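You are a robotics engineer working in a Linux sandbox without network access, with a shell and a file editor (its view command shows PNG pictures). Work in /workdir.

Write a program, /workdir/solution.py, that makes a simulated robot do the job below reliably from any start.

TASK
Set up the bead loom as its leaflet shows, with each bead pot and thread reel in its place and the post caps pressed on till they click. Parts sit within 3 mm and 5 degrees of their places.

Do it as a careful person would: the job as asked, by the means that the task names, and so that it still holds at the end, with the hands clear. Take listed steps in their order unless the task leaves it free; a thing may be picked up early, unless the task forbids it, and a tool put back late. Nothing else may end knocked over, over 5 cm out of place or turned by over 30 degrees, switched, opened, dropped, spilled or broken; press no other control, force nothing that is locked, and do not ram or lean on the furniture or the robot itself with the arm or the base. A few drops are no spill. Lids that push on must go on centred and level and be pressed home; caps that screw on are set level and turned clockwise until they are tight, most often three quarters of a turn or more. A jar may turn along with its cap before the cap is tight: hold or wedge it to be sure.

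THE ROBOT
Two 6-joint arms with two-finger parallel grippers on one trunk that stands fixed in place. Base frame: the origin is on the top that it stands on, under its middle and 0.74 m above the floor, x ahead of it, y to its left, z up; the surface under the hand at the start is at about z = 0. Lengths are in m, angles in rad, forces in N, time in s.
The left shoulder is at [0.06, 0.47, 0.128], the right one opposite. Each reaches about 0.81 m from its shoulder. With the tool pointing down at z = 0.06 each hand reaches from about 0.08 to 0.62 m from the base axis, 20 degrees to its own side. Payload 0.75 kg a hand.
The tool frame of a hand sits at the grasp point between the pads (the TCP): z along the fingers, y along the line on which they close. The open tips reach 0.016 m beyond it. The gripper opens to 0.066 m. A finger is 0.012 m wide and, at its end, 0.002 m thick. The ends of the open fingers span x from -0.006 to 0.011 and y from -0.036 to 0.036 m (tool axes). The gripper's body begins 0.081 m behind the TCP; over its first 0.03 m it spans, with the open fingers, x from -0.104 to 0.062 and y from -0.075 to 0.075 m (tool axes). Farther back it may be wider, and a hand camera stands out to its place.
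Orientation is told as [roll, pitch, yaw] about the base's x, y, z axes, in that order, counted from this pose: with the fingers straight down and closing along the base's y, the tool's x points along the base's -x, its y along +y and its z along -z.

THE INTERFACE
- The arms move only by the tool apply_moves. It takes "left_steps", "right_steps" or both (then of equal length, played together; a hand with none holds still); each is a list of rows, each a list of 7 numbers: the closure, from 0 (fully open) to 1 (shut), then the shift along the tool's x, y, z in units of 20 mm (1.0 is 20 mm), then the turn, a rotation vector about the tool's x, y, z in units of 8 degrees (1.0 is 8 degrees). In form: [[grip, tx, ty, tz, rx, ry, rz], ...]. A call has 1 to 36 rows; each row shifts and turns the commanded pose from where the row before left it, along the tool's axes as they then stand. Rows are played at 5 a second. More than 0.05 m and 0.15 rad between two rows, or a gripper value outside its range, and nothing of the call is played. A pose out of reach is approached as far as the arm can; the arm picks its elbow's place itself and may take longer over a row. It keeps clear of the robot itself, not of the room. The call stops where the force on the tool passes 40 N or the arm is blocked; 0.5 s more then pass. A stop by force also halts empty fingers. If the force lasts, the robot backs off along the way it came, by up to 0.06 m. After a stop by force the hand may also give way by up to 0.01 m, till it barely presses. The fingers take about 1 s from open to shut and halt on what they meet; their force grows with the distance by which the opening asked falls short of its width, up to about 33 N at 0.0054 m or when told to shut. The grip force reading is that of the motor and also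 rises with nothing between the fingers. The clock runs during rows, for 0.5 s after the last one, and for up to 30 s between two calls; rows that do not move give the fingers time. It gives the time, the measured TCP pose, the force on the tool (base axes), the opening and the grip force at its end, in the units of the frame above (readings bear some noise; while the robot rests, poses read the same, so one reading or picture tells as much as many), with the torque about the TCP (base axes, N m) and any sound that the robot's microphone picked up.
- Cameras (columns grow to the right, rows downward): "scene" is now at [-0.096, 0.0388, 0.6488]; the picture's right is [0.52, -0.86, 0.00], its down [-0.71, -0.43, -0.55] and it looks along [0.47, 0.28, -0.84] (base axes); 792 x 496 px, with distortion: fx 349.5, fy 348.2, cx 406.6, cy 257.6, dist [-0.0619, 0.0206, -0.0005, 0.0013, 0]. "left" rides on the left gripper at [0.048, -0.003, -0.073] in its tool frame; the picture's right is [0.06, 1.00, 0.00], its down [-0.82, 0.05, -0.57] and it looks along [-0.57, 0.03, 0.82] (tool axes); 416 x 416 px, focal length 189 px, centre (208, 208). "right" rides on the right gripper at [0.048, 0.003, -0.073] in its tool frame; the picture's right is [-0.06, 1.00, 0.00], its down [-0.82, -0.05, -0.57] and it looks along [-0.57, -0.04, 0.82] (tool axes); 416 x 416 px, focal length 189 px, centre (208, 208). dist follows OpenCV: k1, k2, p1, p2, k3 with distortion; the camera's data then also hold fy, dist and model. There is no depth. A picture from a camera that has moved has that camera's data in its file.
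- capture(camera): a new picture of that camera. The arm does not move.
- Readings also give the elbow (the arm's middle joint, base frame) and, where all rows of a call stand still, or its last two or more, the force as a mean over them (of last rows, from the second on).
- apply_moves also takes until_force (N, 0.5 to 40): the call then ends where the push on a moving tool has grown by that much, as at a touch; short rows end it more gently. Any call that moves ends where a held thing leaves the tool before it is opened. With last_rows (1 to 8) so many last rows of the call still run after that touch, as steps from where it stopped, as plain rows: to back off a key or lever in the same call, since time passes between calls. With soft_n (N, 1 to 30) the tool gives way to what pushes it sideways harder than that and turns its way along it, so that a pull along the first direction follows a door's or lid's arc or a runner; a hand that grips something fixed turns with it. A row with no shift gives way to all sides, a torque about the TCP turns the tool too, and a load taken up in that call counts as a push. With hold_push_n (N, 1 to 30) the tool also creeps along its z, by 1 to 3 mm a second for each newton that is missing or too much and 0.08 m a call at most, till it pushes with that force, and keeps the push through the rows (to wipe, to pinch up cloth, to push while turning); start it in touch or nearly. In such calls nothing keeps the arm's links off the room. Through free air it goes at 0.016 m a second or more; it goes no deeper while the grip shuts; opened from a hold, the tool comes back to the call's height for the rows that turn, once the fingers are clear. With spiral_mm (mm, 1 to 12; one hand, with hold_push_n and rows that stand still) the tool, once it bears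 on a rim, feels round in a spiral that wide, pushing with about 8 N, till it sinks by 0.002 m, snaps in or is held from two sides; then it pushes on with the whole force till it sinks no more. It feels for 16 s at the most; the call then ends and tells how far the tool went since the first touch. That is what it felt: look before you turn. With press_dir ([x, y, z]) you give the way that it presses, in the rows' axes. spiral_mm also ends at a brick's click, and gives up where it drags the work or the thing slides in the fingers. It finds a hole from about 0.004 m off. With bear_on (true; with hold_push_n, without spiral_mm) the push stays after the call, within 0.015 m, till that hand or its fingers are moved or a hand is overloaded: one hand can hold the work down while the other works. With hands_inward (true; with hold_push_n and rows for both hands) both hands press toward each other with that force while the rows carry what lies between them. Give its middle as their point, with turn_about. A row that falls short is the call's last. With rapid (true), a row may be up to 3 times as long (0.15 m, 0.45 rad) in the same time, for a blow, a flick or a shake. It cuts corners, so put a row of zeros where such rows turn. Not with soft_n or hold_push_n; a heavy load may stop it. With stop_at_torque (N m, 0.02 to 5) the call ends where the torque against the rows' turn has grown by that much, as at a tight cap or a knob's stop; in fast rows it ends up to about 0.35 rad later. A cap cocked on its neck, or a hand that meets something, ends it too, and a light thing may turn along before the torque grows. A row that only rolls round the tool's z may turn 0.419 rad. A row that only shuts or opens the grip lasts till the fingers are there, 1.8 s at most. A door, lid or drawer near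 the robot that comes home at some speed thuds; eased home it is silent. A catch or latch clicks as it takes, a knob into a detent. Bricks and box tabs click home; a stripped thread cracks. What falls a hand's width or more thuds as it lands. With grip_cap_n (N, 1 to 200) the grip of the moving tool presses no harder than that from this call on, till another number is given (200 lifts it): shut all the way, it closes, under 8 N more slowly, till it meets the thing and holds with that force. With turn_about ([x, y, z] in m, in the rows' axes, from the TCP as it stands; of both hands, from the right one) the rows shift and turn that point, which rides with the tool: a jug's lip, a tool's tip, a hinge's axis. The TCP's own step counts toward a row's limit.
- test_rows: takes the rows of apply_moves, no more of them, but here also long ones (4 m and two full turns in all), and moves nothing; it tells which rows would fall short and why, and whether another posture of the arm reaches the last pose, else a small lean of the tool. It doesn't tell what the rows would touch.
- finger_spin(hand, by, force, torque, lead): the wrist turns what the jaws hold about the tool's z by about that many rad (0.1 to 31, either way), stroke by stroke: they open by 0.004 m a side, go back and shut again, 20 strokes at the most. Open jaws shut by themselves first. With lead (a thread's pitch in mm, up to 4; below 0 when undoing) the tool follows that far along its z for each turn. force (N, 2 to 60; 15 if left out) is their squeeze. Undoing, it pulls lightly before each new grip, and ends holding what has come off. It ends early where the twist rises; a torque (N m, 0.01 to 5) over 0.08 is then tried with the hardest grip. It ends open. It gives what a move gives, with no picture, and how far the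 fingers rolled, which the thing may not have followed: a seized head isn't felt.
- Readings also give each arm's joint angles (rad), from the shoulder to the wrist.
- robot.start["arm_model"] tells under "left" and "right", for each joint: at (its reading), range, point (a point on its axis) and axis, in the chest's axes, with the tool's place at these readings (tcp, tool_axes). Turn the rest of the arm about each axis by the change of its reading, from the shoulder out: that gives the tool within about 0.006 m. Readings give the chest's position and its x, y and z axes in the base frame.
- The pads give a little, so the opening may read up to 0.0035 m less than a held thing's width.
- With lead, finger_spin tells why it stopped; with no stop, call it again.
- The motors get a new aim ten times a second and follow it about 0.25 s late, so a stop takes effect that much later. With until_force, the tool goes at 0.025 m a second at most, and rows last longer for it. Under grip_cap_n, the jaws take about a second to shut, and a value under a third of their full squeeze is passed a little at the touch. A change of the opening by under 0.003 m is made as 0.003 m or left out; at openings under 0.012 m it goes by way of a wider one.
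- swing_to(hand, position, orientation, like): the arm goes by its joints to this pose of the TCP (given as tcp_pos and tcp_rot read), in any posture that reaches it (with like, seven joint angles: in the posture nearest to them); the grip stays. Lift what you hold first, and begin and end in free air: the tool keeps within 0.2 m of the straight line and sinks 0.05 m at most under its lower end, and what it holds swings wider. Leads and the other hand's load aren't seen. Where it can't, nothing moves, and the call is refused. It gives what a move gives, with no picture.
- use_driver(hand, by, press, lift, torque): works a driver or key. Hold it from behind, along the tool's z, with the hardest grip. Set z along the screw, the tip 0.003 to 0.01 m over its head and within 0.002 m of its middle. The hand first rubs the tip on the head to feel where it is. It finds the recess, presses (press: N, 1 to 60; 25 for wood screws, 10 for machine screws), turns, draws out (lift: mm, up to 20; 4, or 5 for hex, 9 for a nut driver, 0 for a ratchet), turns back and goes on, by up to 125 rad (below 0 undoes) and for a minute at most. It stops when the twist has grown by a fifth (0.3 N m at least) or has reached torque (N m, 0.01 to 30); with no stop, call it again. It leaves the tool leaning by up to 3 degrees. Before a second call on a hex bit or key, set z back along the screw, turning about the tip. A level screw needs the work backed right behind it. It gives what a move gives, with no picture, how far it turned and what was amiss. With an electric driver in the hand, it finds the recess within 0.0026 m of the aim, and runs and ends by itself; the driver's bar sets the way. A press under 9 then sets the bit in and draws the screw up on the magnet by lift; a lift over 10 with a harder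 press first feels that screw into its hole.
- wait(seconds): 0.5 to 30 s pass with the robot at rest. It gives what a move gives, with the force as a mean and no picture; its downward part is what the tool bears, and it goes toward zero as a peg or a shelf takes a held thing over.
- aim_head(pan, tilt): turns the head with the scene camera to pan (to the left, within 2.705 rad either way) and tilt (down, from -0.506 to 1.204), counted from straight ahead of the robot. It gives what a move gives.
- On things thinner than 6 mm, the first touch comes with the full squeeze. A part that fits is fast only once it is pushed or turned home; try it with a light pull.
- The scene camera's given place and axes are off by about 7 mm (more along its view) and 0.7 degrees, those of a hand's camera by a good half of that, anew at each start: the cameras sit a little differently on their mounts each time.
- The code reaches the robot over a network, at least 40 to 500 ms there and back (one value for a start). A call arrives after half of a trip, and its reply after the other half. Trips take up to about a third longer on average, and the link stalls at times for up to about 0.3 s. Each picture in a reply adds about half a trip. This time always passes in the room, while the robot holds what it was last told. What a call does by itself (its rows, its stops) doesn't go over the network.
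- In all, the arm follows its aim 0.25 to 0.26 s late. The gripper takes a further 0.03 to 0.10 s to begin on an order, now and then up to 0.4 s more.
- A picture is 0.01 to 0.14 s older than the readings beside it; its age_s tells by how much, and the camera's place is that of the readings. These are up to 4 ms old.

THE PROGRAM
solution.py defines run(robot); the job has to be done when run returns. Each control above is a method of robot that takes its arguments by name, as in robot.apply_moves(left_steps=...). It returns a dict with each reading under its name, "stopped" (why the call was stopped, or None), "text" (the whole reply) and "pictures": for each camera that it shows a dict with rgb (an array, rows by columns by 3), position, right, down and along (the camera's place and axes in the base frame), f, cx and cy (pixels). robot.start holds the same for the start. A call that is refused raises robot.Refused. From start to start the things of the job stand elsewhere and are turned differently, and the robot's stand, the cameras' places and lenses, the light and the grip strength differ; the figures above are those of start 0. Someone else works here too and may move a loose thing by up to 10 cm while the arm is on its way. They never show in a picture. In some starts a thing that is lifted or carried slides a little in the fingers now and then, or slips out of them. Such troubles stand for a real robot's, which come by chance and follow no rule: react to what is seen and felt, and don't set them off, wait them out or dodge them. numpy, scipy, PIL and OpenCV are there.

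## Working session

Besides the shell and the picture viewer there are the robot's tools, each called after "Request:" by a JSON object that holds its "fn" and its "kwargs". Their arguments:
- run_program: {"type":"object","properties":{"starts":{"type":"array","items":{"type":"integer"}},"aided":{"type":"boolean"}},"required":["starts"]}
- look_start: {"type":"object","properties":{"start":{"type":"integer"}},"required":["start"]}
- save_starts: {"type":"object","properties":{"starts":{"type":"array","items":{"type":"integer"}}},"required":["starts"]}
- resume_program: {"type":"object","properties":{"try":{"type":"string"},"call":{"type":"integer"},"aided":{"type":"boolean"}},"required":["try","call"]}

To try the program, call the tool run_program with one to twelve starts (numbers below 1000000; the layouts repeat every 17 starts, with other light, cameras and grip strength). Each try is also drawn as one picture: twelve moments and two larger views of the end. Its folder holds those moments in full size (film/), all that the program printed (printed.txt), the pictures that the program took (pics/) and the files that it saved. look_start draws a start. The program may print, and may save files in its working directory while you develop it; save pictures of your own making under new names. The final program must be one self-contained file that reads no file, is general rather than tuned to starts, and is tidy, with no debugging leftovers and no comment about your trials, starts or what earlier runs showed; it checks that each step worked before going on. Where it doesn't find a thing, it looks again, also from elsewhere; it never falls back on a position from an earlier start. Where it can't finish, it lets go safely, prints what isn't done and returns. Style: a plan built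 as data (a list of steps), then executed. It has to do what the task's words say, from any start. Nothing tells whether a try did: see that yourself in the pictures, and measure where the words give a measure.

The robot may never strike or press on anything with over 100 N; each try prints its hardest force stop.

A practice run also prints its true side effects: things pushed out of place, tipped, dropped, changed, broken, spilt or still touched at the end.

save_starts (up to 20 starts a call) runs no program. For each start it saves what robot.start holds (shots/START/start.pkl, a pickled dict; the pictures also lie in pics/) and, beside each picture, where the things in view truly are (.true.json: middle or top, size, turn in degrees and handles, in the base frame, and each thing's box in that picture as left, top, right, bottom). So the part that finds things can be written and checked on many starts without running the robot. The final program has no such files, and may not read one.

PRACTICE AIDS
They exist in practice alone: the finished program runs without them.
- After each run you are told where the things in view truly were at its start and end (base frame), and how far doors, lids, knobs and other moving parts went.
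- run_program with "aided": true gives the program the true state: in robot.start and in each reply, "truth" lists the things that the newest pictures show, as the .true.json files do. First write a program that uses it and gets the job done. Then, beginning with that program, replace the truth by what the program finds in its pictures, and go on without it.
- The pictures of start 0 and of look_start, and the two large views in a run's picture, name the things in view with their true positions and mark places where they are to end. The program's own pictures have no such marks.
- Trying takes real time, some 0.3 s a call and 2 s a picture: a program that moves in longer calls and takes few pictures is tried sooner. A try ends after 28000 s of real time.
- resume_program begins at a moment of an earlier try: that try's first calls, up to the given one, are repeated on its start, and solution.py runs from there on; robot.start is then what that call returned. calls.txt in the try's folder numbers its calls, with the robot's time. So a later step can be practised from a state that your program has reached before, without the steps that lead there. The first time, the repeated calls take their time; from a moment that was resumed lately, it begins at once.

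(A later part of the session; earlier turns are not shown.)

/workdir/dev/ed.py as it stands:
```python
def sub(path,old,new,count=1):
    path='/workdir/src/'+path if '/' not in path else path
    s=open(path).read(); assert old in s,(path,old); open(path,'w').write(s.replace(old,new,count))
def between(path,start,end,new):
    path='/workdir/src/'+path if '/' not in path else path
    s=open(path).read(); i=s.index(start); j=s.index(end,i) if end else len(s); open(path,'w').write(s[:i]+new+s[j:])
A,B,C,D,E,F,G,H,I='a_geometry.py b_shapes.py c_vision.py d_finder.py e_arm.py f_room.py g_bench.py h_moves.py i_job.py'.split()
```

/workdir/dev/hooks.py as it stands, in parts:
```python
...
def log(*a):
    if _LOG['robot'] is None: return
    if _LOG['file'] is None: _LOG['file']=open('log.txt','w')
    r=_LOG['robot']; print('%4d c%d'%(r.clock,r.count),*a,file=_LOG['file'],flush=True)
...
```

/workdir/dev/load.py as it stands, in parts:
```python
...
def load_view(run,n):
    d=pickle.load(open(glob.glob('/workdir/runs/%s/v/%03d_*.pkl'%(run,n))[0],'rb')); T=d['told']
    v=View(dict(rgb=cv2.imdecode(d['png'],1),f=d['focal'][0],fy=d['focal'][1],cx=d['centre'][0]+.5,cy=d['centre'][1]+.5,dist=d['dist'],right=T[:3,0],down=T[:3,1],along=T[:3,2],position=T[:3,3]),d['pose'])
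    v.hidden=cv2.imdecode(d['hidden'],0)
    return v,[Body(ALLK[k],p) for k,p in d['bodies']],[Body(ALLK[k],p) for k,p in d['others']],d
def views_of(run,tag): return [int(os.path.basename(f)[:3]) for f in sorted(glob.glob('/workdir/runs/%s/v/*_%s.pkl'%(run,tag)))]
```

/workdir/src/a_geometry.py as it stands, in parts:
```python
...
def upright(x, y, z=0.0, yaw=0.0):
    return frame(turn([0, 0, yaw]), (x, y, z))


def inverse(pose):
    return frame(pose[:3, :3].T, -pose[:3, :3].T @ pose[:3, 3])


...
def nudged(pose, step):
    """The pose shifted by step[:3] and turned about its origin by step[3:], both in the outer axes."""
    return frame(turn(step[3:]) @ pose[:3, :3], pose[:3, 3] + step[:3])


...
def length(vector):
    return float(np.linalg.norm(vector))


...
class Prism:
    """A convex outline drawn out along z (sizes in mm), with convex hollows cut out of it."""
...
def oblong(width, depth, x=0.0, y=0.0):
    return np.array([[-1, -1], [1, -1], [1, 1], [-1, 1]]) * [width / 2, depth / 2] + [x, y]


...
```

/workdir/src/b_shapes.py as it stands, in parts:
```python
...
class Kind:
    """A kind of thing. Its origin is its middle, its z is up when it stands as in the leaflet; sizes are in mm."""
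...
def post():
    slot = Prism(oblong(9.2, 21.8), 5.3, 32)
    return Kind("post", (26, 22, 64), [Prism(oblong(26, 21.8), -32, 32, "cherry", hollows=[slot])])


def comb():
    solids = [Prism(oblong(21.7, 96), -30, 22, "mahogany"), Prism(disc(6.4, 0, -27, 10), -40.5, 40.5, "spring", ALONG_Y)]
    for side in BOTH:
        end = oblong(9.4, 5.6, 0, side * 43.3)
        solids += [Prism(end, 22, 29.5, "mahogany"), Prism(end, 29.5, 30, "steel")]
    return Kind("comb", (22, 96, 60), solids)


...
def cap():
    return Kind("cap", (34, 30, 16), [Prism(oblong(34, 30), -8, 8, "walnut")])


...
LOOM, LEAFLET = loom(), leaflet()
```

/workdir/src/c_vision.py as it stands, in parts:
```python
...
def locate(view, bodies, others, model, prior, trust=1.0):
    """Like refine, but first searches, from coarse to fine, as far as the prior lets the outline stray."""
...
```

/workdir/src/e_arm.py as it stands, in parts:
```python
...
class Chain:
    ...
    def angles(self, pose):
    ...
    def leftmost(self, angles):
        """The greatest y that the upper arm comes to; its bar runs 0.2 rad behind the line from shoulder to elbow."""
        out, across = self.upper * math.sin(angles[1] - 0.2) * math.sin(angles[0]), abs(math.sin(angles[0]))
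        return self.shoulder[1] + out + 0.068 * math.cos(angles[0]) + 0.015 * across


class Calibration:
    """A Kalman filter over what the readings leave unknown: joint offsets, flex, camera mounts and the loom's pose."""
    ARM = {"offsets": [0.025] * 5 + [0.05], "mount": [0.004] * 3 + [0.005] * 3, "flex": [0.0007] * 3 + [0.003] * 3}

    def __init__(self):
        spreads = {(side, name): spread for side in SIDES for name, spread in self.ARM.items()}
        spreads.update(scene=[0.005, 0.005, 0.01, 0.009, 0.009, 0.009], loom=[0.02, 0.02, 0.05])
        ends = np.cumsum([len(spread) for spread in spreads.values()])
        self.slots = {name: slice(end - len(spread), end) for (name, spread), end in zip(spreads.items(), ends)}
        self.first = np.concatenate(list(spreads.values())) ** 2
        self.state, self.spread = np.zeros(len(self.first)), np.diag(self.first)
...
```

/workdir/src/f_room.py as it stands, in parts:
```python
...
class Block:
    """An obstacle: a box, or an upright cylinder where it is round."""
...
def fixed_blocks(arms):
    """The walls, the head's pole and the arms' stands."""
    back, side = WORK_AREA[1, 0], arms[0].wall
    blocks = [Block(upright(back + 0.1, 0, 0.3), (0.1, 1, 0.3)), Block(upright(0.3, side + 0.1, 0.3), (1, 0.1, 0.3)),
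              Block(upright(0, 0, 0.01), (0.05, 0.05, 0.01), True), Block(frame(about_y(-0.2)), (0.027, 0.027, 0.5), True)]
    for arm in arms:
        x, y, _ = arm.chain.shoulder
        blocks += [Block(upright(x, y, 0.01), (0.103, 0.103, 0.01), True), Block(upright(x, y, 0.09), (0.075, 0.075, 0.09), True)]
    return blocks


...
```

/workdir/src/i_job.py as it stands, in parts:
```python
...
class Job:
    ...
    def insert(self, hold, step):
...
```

```bash
cd /workdir
python3 - <<'X'
import sys; sys.path.insert(0,'dev')
from ed import *
sub(B,'''oblong(9.2, 21.8), 5.3, 32)
    return Kind("post", (26, 22, 64), [Prism(oblong(26, 21.8),''','''oblong(9.2, 21.5), 5.3, 32)
    return Kind("post", (25.6, 21.5, 64), [Prism(oblong(25.6, 21.5),''')
sub(B,'oblong(21.7, 96)','oblong(21.5, 96)'); sub(B,'"comb", (22, 96, 60)','"comb", (21.5, 96, 60)')
sub(B,'''(34, 30, 16), [Prism(oblong(34, 30), -8, 8,''','''(33.5, 29.5, 16), [Prism(oblong(33.5, 29.5), -7.9, 7.9,''')
between(E,'''        """The greatest y that''','''

class Calibration''','''        """The greatest y that the wrist or the upper arm comes to; the latter runs 0.2 rad behind the line to the elbow."""
        waist, upper, bend = angles[:3]
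        corner = self.upper * math.sin(upper - 0.2) * math.sin(waist) + 0.068 * math.cos(waist) + 0.015 * abs(math.sin(waist))
        wrist = (self.upper * math.sin(upper) + self.fore * math.sin(upper + bend)) * math.sin(waist) + 0.05
        return self.shoulder[1] + max(corner, wrist)
''')
sub(F,'Block(upright(x, y, 0.01), (0.103, 0.103, 0.01), True)','Block(upright(x, y, 0.043), (0.117, 0.117, 0.043), True)')
X
cat > dev/t22.py <<'E'
exec(open('/workdir/dev/load.py').read())
rng=np.random.default_rng(0); R=[]
for run in sorted(os.path.basename(p) for p in glob.glob('/workdir/runs/'+sys.argv[1])):
    L=open(f'/workdir/runs/{run}/log.txt').read()
    for n in views_of(run,'loom'):
        bad=('%03d_loom seen False'%n in L) or ('%03d_loom not'%n in L)
        if not bad and rng.random()>0.22: continue
        v,B,O,d=load_view(run,n); k=int(B[0].kind is not LOOM); O=O+B[:k]; B=B[k:]; cam=v.pose; base=B[0].pose; riders=[inverse(base)@b.pose for b in B]
        def fit(shift,s):
            P=nudged(base,shift)
            f=locate(v,B,O,lambda x:(nudged(cam,x[3:]),[nudged(P,np.r_[x[:2],0,0,0,x[2]])@r for r in riders]),[s,s,5*s,.001,.001,.001,.004,.004,.004],0.15)
            return f.support[0],f.support@f.seen/max(f.seen.sum(),1),f.seen.sum(),length((shift[:2]+f.values[:2]))*1000
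        a=rng.uniform(0,6.3); r=rng.uniform(0.03,0.09)
        R.append((bad,*fit(np.zeros(6),0.001),*fit(np.r_[r*np.cos(a),r*np.sin(a),0,0,0,0],0.008)))
R=np.array(R); print(len(R)); q=[0,2,5,10,50,90,95,98,100]
print('pos base',np.percentile(R[:,1],q)); print('pos all ',np.percentile(R[:,2],q)); print('bad ones',R[R[:,0]>0,2],R[R[:,0]>0,3].round())
print('neg base',np.percentile(R[:,5],q)); print('neg all ',np.percentile(R[:,6],q)); print(R[np.argsort(-R[:,6])[:6]][:,5:])
E
time python3 dev/t22.py '013*'
```

```text
81
pos base [0.23 0.26 0.32 0.36 0.87 0.97 0.98 0.99 0.99]
pos all  [0.24 0.51 0.6  0.63 0.84 0.94 0.97 0.98 0.99]
bad ones [0.24 0.6  0.61 0.5  0.65 0.65 0.64 0.63 0.62 0.61 0.84 0.85 0.52 0.72] [ 752.  716.  722. 1124.  817.  718.  719.  735. 1357. 1350.  711.  711.  665. 1055.]
neg base [0.   0.03 0.04 0.06 0.19 0.61 0.69 0.89 0.94]
neg all  [0.   0.04 0.05 0.06 0.15 0.45 0.66 0.87 0.92]
[[   0.94    0.92 1497.8     1.11]
 [   0.93    0.9  1633.01    0.82]
 [   0.87    0.84 1437.4     0.45]
 [   0.69    0.69  892.12    3.34]
 [   0.67    0.66 1605.71    1.23]
 [   0.61    0.61  428.16  110.71]]
real	0m23.271s
user	0m32.349s
sys	0m0.160s
```

```bash
cd /workdir && ls src dev && wc -l src/*.py
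```

```text
dev:
__pycache__
basic.py
build.py
ed.py
hooks.py
kin.py
load.py
mont.py
old_shapes.py
shapefit.py
t1.py
t10.py
t11.py
t12.py
t13.py
t14.py
t15.py
t16.py
t17.py
t18.py
t19.py
t2.py
t20.py
t21.py
t22.py
t3.py
t4.py
t5.py
t6.py
t7.py
t8.py
t9.py
vm.py
x_probe.py

src:
a_geometry.py
b_shapes.py
c_vision.py
d_finder.py
e_arm.py
f_room.py
g_bench.py
h_moves.py
i_job.py
  144 src/a_geometry.py
  108 src/b_shapes.py
  281 src/c_vision.py
  171 src/d_finder.py
  277 src/e_arm.py
  216 src/f_room.py
  174 src/g_bench.py
  117 src/h_moves.py
  280 src/i_job.py
 1768 total
```

```bash
cd /workdir && cat src/a_geometry.py src/b_shapes.py src/c_vision.py
```

```text
import functools
import itertools
import math
from dataclasses import dataclass, field

import cv2
import numpy as np
from scipy.spatial.transform import Rotation

cv2.setNumThreads(1)

MM = 0.001
UP = np.array([0.0, 0.0, 1.0])


# ---------------------------------------------------------------- poses

def turn(vector):
    """Rotation matrix of a rotation vector."""
    return cv2.Rodrigues(np.asarray(vector, float))[0]


def turn_vector(matrix):
    return Rotation.from_matrix(matrix).as_rotvec()


def frame(rotation=None, position=(0, 0, 0)):
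    pose = np.eye(4)
    if rotation is not None:
        pose[:3, :3] = rotation
    pose[:3, 3] = position
    return pose


def upright(x, y, z=0.0, yaw=0.0):
    return frame(turn([0, 0, yaw]), (x, y, z))


def inverse(pose):
    return frame(pose[:3, :3].T, -pose[:3, :3].T @ pose[:3, 3])


def carry(pose, points):
    return np.asarray(points) @ pose[:3, :3].T + pose[:3, 3]


def shifted(pose, shift):
    return frame(pose[:3, :3], pose[:3, 3] + shift)


def nudged(pose, step):
    """The pose shifted by step[:3] and turned about its origin by step[3:], both in the outer axes."""
    return frame(turn(step[3:]) @ pose[:3, :3], pose[:3, 3] + step[:3])


def difference(pose, other):
    """The step that nudges `other` into `pose`."""
    return np.r_[pose[:3, 3] - other[:3, 3], turn_vector(pose[:3, :3] @ other[:3, :3].T)]


def yaw_of(pose):
    return np.arctan2(pose[1, 0], pose[0, 0])


def lean_of(pose):
    return np.arccos(np.clip(pose[2, 2], -1, 1))


def wrapped(angle, period=2 * np.pi):
    return (angle + period / 2) % period - period / 2


def length(vector):
    return float(np.linalg.norm(vector))


def unit(vectors):
    return vectors / np.linalg.norm(vectors, axis=-1, keepdims=True)


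# ---------------------------------------------------------------- solids

class Prism:
    """A convex outline drawn out along z (sizes in mm), with convex hollows cut out of it."""

    def __init__(self, outline, bottom, top, paint=None, place=None, hollows=(), top_outline=None):
        outline = np.asarray(outline, float)
        above = outline if top_outline is None else np.asarray(top_outline, float)
        n = len(outline)
        corners = np.vstack([np.c_[outline, np.full(n, bottom)], np.c_[above, np.full(n, top)]]) * MM
        if place is not None:
            corners = carry(place, corners)
        this, after = np.arange(n), (np.arange(n) + 1) % n
        axis = np.cross(corners[1] - corners[0], corners[2] - corners[1])
        normals = np.vstack([np.cross(corners[after] - corners[this], corners[this + n] - corners[this]), -axis, axis])
        self.normals = normals / np.linalg.norm(normals, axis=1)[:, None]
        self.offsets = (self.normals * corners[np.r_[this, 0, n]]).sum(1)
        self.ends = np.vstack([np.c_[this, after], np.c_[this + n, after + n], np.c_[after, after + n]])
        self.faces = np.vstack([np.c_[this, np.full(n, n)], np.c_[this, np.full(n, n + 1)], np.c_[this, after]])
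        self.smooth = np.r_[np.zeros(2 * n, bool), np.full(n, n > 8)]
        self.corners, self.paint, self.hollows = corners, paint, hollows
        self.middle = corners.mean(0)
        self.radius = np.linalg.norm(corners - self.middle, axis=1).max()

    def _span(self, origin, rays):
        slope = rays @ self.normals.T
        slope[np.abs(slope) < 1e-12] = 1e-12
        reach = (self.offsets - self.normals @ origin) / slope
        entry, leave = np.where(slope < 0, reach, -np.inf), np.where(slope > 0, reach, np.inf)
        return entry.max(1), leave.min(1), entry.argmax(1), leave.argmin(1)

    def cast(self, origin, rays):
        """How far each unit ray goes before it meets the prism, and the normal there."""
        near, far, face, _ = self._span(origin, rays)
        normal = self.normals[face]
        for hollow in self.hollows:
            start, end, _, wall = hollow._span(origin, rays)
            inside = (start <= near + 1e-6) & (near < end)
            near = np.where(inside, end + 2e-6, near)
            normal[inside] = -hollow.normals[wall[inside]]
        return np.where((near < far) & (near > 0), near, np.inf), normal

    def edges(self, eye):
        """End points of the edges that may show from `eye`."""
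        found = []
        for prism in (self, *self.hollows):
            facing = (prism.normals @ eye > prism.offsets)[prism.faces]
            shows = facing.any(1) if prism is self else np.ones(len(facing), bool)
            shows &= ~prism.smooth | (facing[:, 0] != facing[:, 1])
            found.append(prism.corners[prism.ends[shows]])
        return np.vstack(found)

    def depth_outside(self, points):
        """A lower bound of each point's distance from the prism; below zero inside it."""
        return (points @ self.normals.T - self.offsets).max(1)


def oblong(width, depth, x=0.0, y=0.0):
    return np.array([[-1, -1], [1, -1], [1, 1], [-1, 1]]) * [width / 2, depth / 2] + [x, y]


def disc(diameter, x=0.0, y=0.0, sides=28):
    angle = np.arange(sides) * 2 * np.pi / sides
    return np.c_[np.cos(angle), np.sin(angle)] * diameter / 2 + [x, y]


# ---------------------------------------------------------------- the kit

# Each paint's brightness, redness and yellowness against the table's (log units), and how far the last two vary.
PAINTS = {
    "table": (0.0, 0.0, 0.0, 0.04, 0.05), "pine": (0.35, -0.07, -0.01, 0.03, 0.04), "pin": (0.0, -0.09, -0.02, 0.05, 0.06),
    "cherry": (-0.54, 0.31, 0.10, 0.08, 0.08), "mahogany": (-0.42, 0.27, 0.17, 0.07, 0.08),
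    "walnut": (-0.66, 0.04, -0.09, 0.07, 0.08), "barrel": (-0.2, 0.24, 0.12, 0.06, 0.07),
    "steel": (0.1, -0.14, -0.19, 0.06, 0.06), "spring": (-0.2, -0.1, -0.18, 0.08, 0.07),
    "lid": (0.38, -0.14, -0.2, 0.07, 0.07), "white": (0.33, -0.13, -0.18, 0.06, 0.07), "paper": (0.35, -0.14, -0.17, 0.06, 0.07),
    "red": (-0.3, 0.55, -0.24, 0.25, 0.11), "blue": (-0.3, -0.42, -0.7, 0.18, 0.25), "yellow": (-0.2, 0.05, 0.8, 0.08, 0.25),
    "black": (-1.1, -0.13, -0.22, 0.06, 0.07), "finger": (-1.15, -0.12, -0.18, 0.06, 0.07),
}
GLARE = {"red": [(0.2, 0.2, -0.18, 0.1, 0.08)], "blue": [(0.15, -0.26, -0.42, 0.08, 0.08)],
         "white": [(0.45, -0.05, -0.08, 0.04, 0.04)], "lid": [(0.45, -0.05, -0.08, 0.05, 0.05)]}
BOTH = (-1, 1)
ALONG_Y = frame(turn([-np.pi / 2, 0, 0]))
BOARD_TOP = 9.5


@dataclass(eq=False)
class Kind:
    """A kind of thing. Its origin is its middle, its z is up when it stands as in the leaflet; sizes are in mm."""
    name: str
    size: tuple
    solids: list
    round: bool = False
    period: float = np.pi       # the turn about z after which it looks the same

    @property
    def shape(self):
        return self.name.split()[-1]

    @property
    def half(self):
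        return np.array(self.size) * MM / 2

    def standing(self, x, y, yaw=0.0, rest=np.eye(3), level=0.0):
        """Its pose on a level surface, rolled by `rest` from upright."""
        return frame(turn([0, 0, yaw]) @ rest, (x, y, level + np.abs(rest[2]) @ self.half))


def post():
    slot = Prism(oblong(9.2, 21.5), 5.3, 32)
    return Kind("post", (25.6, 21.5, 64), [Prism(oblong(25.6, 21.5), -32, 32, "cherry", hollows=[slot])])


def comb():
    solids = [Prism(oblong(21.5, 96), -30, 22, "mahogany"), Prism(disc(6.4, 0, -27, 10), -40.5, 40.5, "spring", ALONG_Y)]
    for side in BOTH:
        end = oblong(9.4, 5.6, 0, side * 43.3)
        solids += [Prism(end, 22, 29.5, "mahogany"), Prism(end, 29.5, 30, "steel")]
    return Kind("comb", (21.5, 96, 60), solids)


def roller():
    solids = [Prism(disc(20, sides=20), -33.2, 33.2, "barrel", ALONG_Y)]
    for side in BOTH:
        solids.append(Prism(disc(6.8, sides=12), *sorted((side * 33.2, side * 60.2)), "steel", ALONG_Y))
        solids.append(Prism(disc(23.6, sides=12), *sorted((side * 60.2, side * 75)), "walnut", ALONG_Y))
    return Kind("roller", (23, 150, 23), solids)


def pot(paint):
    solids = [Prism(disc(34.5), -14, 7, paint), Prism(disc(36), 7, 14, "lid"), Prism(disc(29), 14, 14.1, paint)]
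    return Kind(paint + " pot", (36, 36, 28), solids, True)


def reel(paint):
    core = Prism(disc(18.4, sides=20), -19, 19, "lid", hollows=[Prism(disc(6.9, sides=12), -19, 19)])
    return Kind(paint + " reel", (29, 29, 38), [Prism(disc(29), -15, 15, paint), core], True)


def cap():
    return Kind("cap", (33.5, 29.5, 16), [Prism(oblong(33.5, 29.5), -7.9, 7.9, "walnut")])


def loom():
    """The loom's base: x runs along the board, and the rings are on its -y side."""
    top = BOARD_TOP
    solids = [Prism(oblong(333.7, 134), -top, top, "pine")]
    for a, b in itertools.product(BOTH, BOTH):
        solids.append(Prism(oblong(11, 11, a * 145, b * 46), top, top + 12.2, "cherry"))
        solids.append(Prism(disc(7.3, a * 102, b * 30, 14), top, top + 11.7, "cherry"))
    solids += [Prism(disc(5.3, a * 35, 36, 12), top, top + 26.7, "pin") for a in BOTH]
    for x in (-56, 0, 56):
        solids.append(Prism(disc(44.7, x, -26), top, top + 6, "walnut", hollows=[Prism(disc(37.7, x, -26), top, top + 6)]))
    return Kind("loom", (334, 134, 2 * top), solids, period=2 * np.pi)


def leaflet():
    """A leaflet on its stand, leaning back along x."""
    wedge = Prism(oblong(174, 440), -126, 126, "paper", top_outline=oblong(2, 440, 86))
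    return Kind("leaflet", (174, 440, 252), [wedge], period=2 * np.pi)


def fingers(opening):
    """The two fingers' front halves in the tool frame."""
    def section(side, x0, x1, y0, y1):
        return oblong(x1 - x0, y1 - y0, (x0 + x1) / 2, side * (y0 + y1 + opening / MM) / 2)
    return [Prism(section(side, -22.4, 19, 5.7, 27.3), -41, 15.7, "finger", top_outline=section(side, -2.05, 7.75, 0.1, 1.8))
            for side in BOTH]


KINDS = {kind.name: kind for kind in (post(), comb(), roller(), cap(), pot("red"), pot("white"), pot("blue"),
                                      reel("black"), reel("yellow"))}
LOOM, LEAFLET = loom(), leaflet()


# ---------------------------------------------------------------- pictures

TO_TONES = np.array([[0.3, 0.5, 0.2], [1, -1, 0], [0, 1, -1]], np.float32)   # brightness, redness, yellowness
TONE_SPREAD = np.array([0.30, 0.07, 0.11])
DARK_FLOOR = 12.0
PAINT_NAMES = list(PAINTS)
PAINT_TONES = np.array([PAINTS[name][:3] for name in PAINT_NAMES])


class View:
    """A picture with its camera's pose (x right, y down, z along) and the steps in tone at each pixel."""

    def __init__(self, picture, pose=None):
        self.rgb = np.asarray(picture["rgb"])
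        self.size = np.array(self.rgb.shape[1::-1])
        self.focal = np.array([picture["f"], picture.get("fy", picture["f"])])
        self.centre = np.array([picture["cx"], picture["cy"]]) - 0.5
        self.dist = np.asarray(picture["dist"], float) if picture.get("dist") is not None else None
        axes = Rotation.from_matrix(np.c_[picture["right"], picture["down"], picture["along"]]).as_matrix()
        self.told_pose = frame(axes, picture["position"])
        self.pose = self.told_pose if pose is None else pose
        self.hidden = np.zeros(self.rgb.shape[:2], np.uint8)
        self._steps = {}

    def steps(self, blur):
        """Gradients along x and y, scaled so that an edge gives its full step in log tone."""
        if blur not in self._steps:
            image = self.rgb.astype(np.float32)
            sharp = cv2.GaussianBlur(image, (0, 0), blur)
            scale = 2.5 * np.hypot(blur, 0.9) / (cv2.GaussianBlur(image, (0, 0), 2.0 + blur) + DARK_FLOOR)
            self._steps[blur] = [cv2.transform(cv2.Scharr(sharp, cv2.CV_32F, *way, scale=1 / 32) * scale.astype(np.float32),
                                               TO_TONES) for way in ((1, 0), (0, 1))]
        return self._steps[blur]

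    def pixels(self, local):
        """Pixels of points that are given in the camera's axes."""
        flat = local[..., :2] / np.maximum(local[..., 2:], 1e-3)
        if self.dist is not None:
            k1, k2, p1, p2, _ = self.dist
            x, y = flat[..., 0], flat[..., 1]
            r2 = np.minimum(x * x + y * y, 4.0)
            gain = 1 + k1 * r2 + k2 * r2 * r2
            flat = np.stack([x * gain + 2 * p1 * x * y + p2 * (r2 + 2 * x * x),
                             y * gain + p1 * (r2 + 2 * y * y) + 2 * p2 * x * y], -1)
        return flat * self.focal + self.centre

    def project(self, points):
        return self.pixels(carry(inverse(self.pose), points))

    def rays(self, pixels):
        pixels = np.asarray(pixels, float).reshape(-1, 2)
        local = np.c_[(pixels - self.centre) / self.focal, np.ones(len(pixels))]
        if self.dist is not None:
            for _ in range(6):
                local[:, :2] += (pixels - self.pixels(local)) / self.focal
        return local @ self.pose[:3, :3].T / np.linalg.norm(local, axis=1)[:, None]

    def on_level(self, pixels, z):
        rays, eye = self.rays(pixels), self.pose[:3, 3]
        return eye + rays * ((z - eye[2]) / np.minimum(rays[:, 2], -1e-3))[:, None]

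    def shows(self, pixels, border=3):
        inside = ((pixels > border) & (pixels < self.size - 1 - border)).all(-1)
        column, row = np.moveaxis(np.clip(np.rint(pixels), 0, self.size - 1).astype(int), -1, 0)
        return inside & (self.hidden[row, column] == 0)


@dataclass(eq=False)
class Body:
    kind: Kind
    pose: np.ndarray

    @property
    def solids(self):
        return self.kind.solids

    @property
    def at(self):
        return self.pose[:3, 3]


def cast_rays(view, rays, bodies):
    """For each ray: how far it goes, and the normal, the paint and the number of the body that it meets."""
    eye = view.pose[:3, 3]
    down = rays[:, 2] < -1e-3
    reach = np.where(down, -eye[2] / np.where(down, rays[:, 2], -1), 9.0) + 0.004
    normal = np.tile(UP, (len(rays), 1))
    paint, owner = np.full(len(rays), PAINT_NAMES.index("table")), np.full(len(rays), -1)
    for number, body in enumerate(bodies):
        origin, local = carry(inverse(body.pose), eye), rays @ body.pose[:3, :3]
        for solid in body.solids:
            towards = solid.middle - origin
            near = np.flatnonzero(towards @ towards - (local @ towards) ** 2 < solid.radius ** 2)
            if len(near):
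                distance, face = solid.cast(origin, local[near])
                first = distance < reach[near]
                near = near[first]
                reach[near], normal[near] = distance[first], face[first] @ body.pose[:3, :3].T
                paint[near], owner[near] = PAINT_NAMES.index(solid.paint), number
    return reach, normal, paint, owner


class Outline:
    """Points on the edges of some bodies that a view should show, with the step in tone to expect at each."""

    def __init__(self, view, bodies, others=(), spacing=3.0):
        points, normals, owners = [], [], []
        for number, body in enumerate(bodies):
            to_camera = inverse(view.pose) @ body.pose
            eye = inverse(to_camera)[:3, 3]
            ends = np.vstack([solid.edges(eye) for solid in body.solids])
            local = carry(to_camera, ends)
            depth = np.maximum(local[:, :, 2].mean(1), 0.04)
            span = np.minimum(np.linalg.norm(np.diff(view.pixels(local), axis=1)[:, 0], axis=1),
                              2 * view.focal[0] * np.linalg.norm(ends[:, 1] - ends[:, 0], axis=1) / depth)
            count = np.diff(np.floor(np.r_[0, np.cumsum(span)] / spacing)).astype(int)
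            edge = np.repeat(np.arange(len(ends)), count)
            share = (np.arange(len(edge)) - np.repeat(np.cumsum(count) - count, count) + 0.5) / count[edge]
            along = ends[edge, 1] - ends[edge, 0]
            spots = ends[edge, 0] + share[:, None] * along
            local = carry(to_camera, spots)
            pixels = view.pixels(local)
            way = view.pixels(carry(to_camera, spots + 1e-3 * along)) - pixels
            keep = (local[:, 2] > 0.02) & view.shows(pixels)
            points.append(spots[keep])
            normals.append(way[keep, ::-1] * [1, -1] / np.linalg.norm(way[keep], axis=1)[:, None])
            owners.append(np.full(keep.sum(), number))
        self.view, self.bodies = view, bodies
        self.points, self.normals, self.owners = np.vstack(points), np.vstack(normals), np.concatenate(owners)
        self._keep_visible([*bodies, *others])

    def _keep_visible(self, scene):
        view, n = self.view, len(self.points)
        pixels = self.pixels(view.pose, [body.pose for body in self.bodies])
        world = self.in_frame(np.eye(4), [body.pose for body in self.bodies])
        distance = np.linalg.norm(world - view.pose[:3, 3], axis=1)
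        offsets = np.array([-0.12, 0.12, -1.6, 1.6])[:, None, None]
        reach, normal, paint, owner = cast_rays(view, view.rays(pixels + offsets * self.normals), scene)
        reach, normal, paint, owner = reach.reshape(4, n), normal.reshape(4, n, 3), paint.reshape(4, n), owner.reshape(4, n)
        slack = 0.0012 + 0.006 * distance
        here = (np.abs(reach[:2] - distance) < slack) & (owner[:2] == self.owners)
        covered = (reach[:2] < distance - slack).any(0)
        step = PAINT_TONES[paint[1]] - PAINT_TONES[paint[0]]
        contrast = np.linalg.norm(step / TONE_SPREAD, axis=1)
        self.plain = contrast < 0.8
        folded = ((normal[0] * normal[1]).sum(1) < 0.7) | ~here.all(0)
        clear = (paint[2:] == paint[:2]).all(0)
        self.strength = np.where(self.plain, 0.35, np.clip(contrast / 3, 0.35, 1)) * np.where(clear, 1, 0.4)
        self.detector = np.where(self.plain[:, None], [1 / 0.3, 0, 0],
                                 step / TONE_SPREAD ** 2 / np.maximum(contrast, 0.1)[:, None] ** 2)
        self.paints = paint[:2].T
        self.select(here.any(0) & ~covered & (~self.plain | (folded & clear)))

    def select(self, keep):
        for name in ("points", "normals", "owners", "plain", "strength", "detector", "paints"):
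            setattr(self, name, getattr(self, name)[keep])

    def in_frame(self, outer, poses):
        local = np.empty_like(self.points)
        back = inverse(outer)
        for number, pose in enumerate(poses):
            mine = self.owners == number
            local[mine] = carry(back @ pose, self.points[mine])
        return local

    def pixels(self, camera, poses):
        return self.view.pixels(self.in_frame(camera, poses))

    def response(self, pixels, blur):
        """How much the picture at pixels[i, j] looks like edge point i; about 1 for a full match."""
        grid = pixels.astype(np.float32)
        along_x, along_y = (cv2.remap(steps, grid, None, cv2.INTER_LINEAR) for steps in self.view.steps(blur))
        value = (np.einsum("ijk,ik->ij", along_x, (self.detector * self.normals[:, :1]).astype(np.float32))
                 + np.einsum("ijk,ik->ij", along_y, (self.detector * self.normals[:, 1:]).astype(np.float32)))
        return np.where(self.plain[:, None], np.abs(value), value)

    def match(self, pixels, reach):
        """Each point's offset along its normal to the likeliest edge nearby, and how good that edge is."""
        offsets = np.arange(-np.ceil(2 * reach) - 1, np.ceil(2 * reach) + 1.5) / 2
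        profile = self.response(pixels[:, None] + offsets[:, None] * self.normals[:, None], 0.6)
        left, middle, right = profile[:, :-2], profile[:, 1:-1], profile[:, 2:]
        peak = (middle >= left) & (middle > right) & (middle > 0.15)
        merit = np.where(peak, np.minimum(middle, 1.0) * np.exp(-0.5 * (offsets[1:-1] / (0.8 * reach)) ** 2), 0)
        best = (np.arange(len(pixels)), merit.argmax(1))
        bend = np.minimum(left[best] - 2 * middle[best] + right[best], -1e-6)
        offset = offsets[1:-1][best[1]] + 0.25 * (left[best] - right[best]) / bend
        quality = np.where(peak[best], np.clip(middle[best] / 0.5, 0, 1), 0)
        return np.where(quality > 0, offset, 0), quality


@dataclass
class Fit:
    values: np.ndarray      # the fitted unknowns
    spread: np.ndarray      # their covariance
    support: np.ndarray     # for each body, the share of its outline that the picture bears out
    seen: np.ndarray        # for each body, how much outline is in view


def place_all(view, bodies, model, values):
    view.pose, poses = model(values)
    for body, pose in zip(bodies, poses):
        body.pose = pose


def search(view, bodies, others, model, trials, blur, spacing=4.0):
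    """Scores rows of trial values, all near the first one, by how well the bodies' outlines meet edges."""
    place_all(view, bodies, model, trials[0])
    outline = Outline(view, bodies, others, spacing)
    if len(outline.points) < 6:
        return np.zeros(len(trials))
    start = outline.in_frame(*model(trials[0]))
    slopes = np.stack([(outline.in_frame(*model(trials[0] + step)) - start) / 1e-4
                       for step in np.eye(trials.shape[1]) * 1e-4], 1).astype(np.float32)
    scores = []
    for moves in np.array_split(trials - trials[0], 1 + len(trials) * len(start) // 100000):
        local = start[:, None].astype(np.float32) + moves.astype(np.float32) @ slopes
        scores.append(outline.strength @ np.clip(outline.response(view.pixels(local), blur), -0.2, 0.7))
    return np.concatenate(scores) / (0.7 * outline.strength.sum())


def refine(view, bodies, others, model, values, prior, reaches=(5, 3, 2, 1.5), mean=None, trust=1.0):
    """Fits the unknowns of `model` (values -> camera pose, body poses) to the edges; `prior` is their covariance."""
    values, spacing = np.array(values, float), 2.5
    mean = np.zeros(len(values)) if mean is None else mean
    firmness = np.linalg.inv(np.diag(np.square(prior)) if np.ndim(prior) == 1 else prior)
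    system = firmness
    for reach in reaches:
        place_all(view, bodies, model, values)
        outline = Outline(view, bodies, others, spacing)
        if len(outline.points) < 4:
            return Fit(values, np.linalg.inv(firmness), np.zeros(len(bodies)), np.zeros(len(bodies)))
        pixels = outline.pixels(*model(values))
        offset, quality = outline.match(pixels, reach)
        slope = np.stack([((outline.pixels(*model(values + step)) - pixels) * outline.normals).sum(1) / 1e-5
                          for step in np.eye(len(values)) * 1e-5], 1)
        change = np.zeros(len(values))
        for scale in (reach, reach / 2, reach / 3, reach / 3):
            weight = trust * outline.strength * quality / (1 + ((offset - slope @ change) / scale) ** 2) ** 2
            system = firmness + slope.T * weight @ slope
            change = np.linalg.solve(system, slope.T * weight @ offset - firmness @ (values - mean))
        values += change
    place_all(view, bodies, model, values)
    borne = outline.strength * quality * (np.abs(offset - slope @ change) < 1.0)
    seen = np.bincount(outline.owners, outline.strength, len(bodies))
    return Fit(values, np.linalg.inv(system), np.bincount(outline.owners, borne, len(bodies)) / np.maximum(seen, 1e-6),
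               seen * spacing)


def locate(view, bodies, others, model, prior, trust=1.0):
    """Like refine, but first searches, from coarse to fine, as far as the prior lets the outline stray."""
    prior = np.diag(np.square(prior)) if np.ndim(prior) == 1 else prior
    root, values = np.linalg.cholesky(prior), np.zeros(len(prior))
    place_all(view, bodies, model, values)
    outline = Outline(view, bodies, others, 6.0)
    if len(outline.points) < len(prior):
        return refine(view, bodies, others, model, values, prior, trust=trust)
    pixels = outline.pixels(*model(values))
    slope = np.stack([(outline.pixels(*model(1e-3 * way)) - pixels).ravel() / 1e-3 for way in root.T], 1)
    _, sizes, ways = np.linalg.svd(slope / np.sqrt(len(pixels)), full_matrices=False)
    reach, per_pixel = 2.7 * sizes, ways @ root.T / np.maximum(sizes, 1e-6)[:, None]
    while reach.max() > 3.5:
        step = 2.0
        while np.prod(2 * np.round(reach / step) + 1) > 5000:
            step *= 1.1
        moves = lattice(0 * reach, **{f"v{k}": (half, step) for k, half in enumerate(reach)})
        trials = values + moves @ per_pixel
        scores = search(view, bodies, others, model, trials, round(step / 2), max(4.0, step))
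        values = trials[(scores - 0.004 * (np.linalg.solve(root, trials.T) ** 2).sum(0)).argmax()]
        reach = np.minimum(reach, 1.2 * step)
    return refine(view, bodies, others, model, values, prior, (4, 3, 2, 1.5), trust=trust)


def lattice(start, **axes):
    """Trial values: `start`, then a grid about it; axes are given as v<index>=(half width, step)."""
    start = np.asarray(start, float)
    ticks = [np.arange(-round(half / step), round(half / step) + 1) * step for half, step in axes.values()]
    grid = np.zeros((int(np.prod([len(t) for t in ticks])), len(start)))
    grid[:, [int(name[1:]) for name in axes]] = np.stack(np.meshgrid(*ticks), -1).reshape(len(grid), -1)
    return np.vstack([start, start + grid])
```

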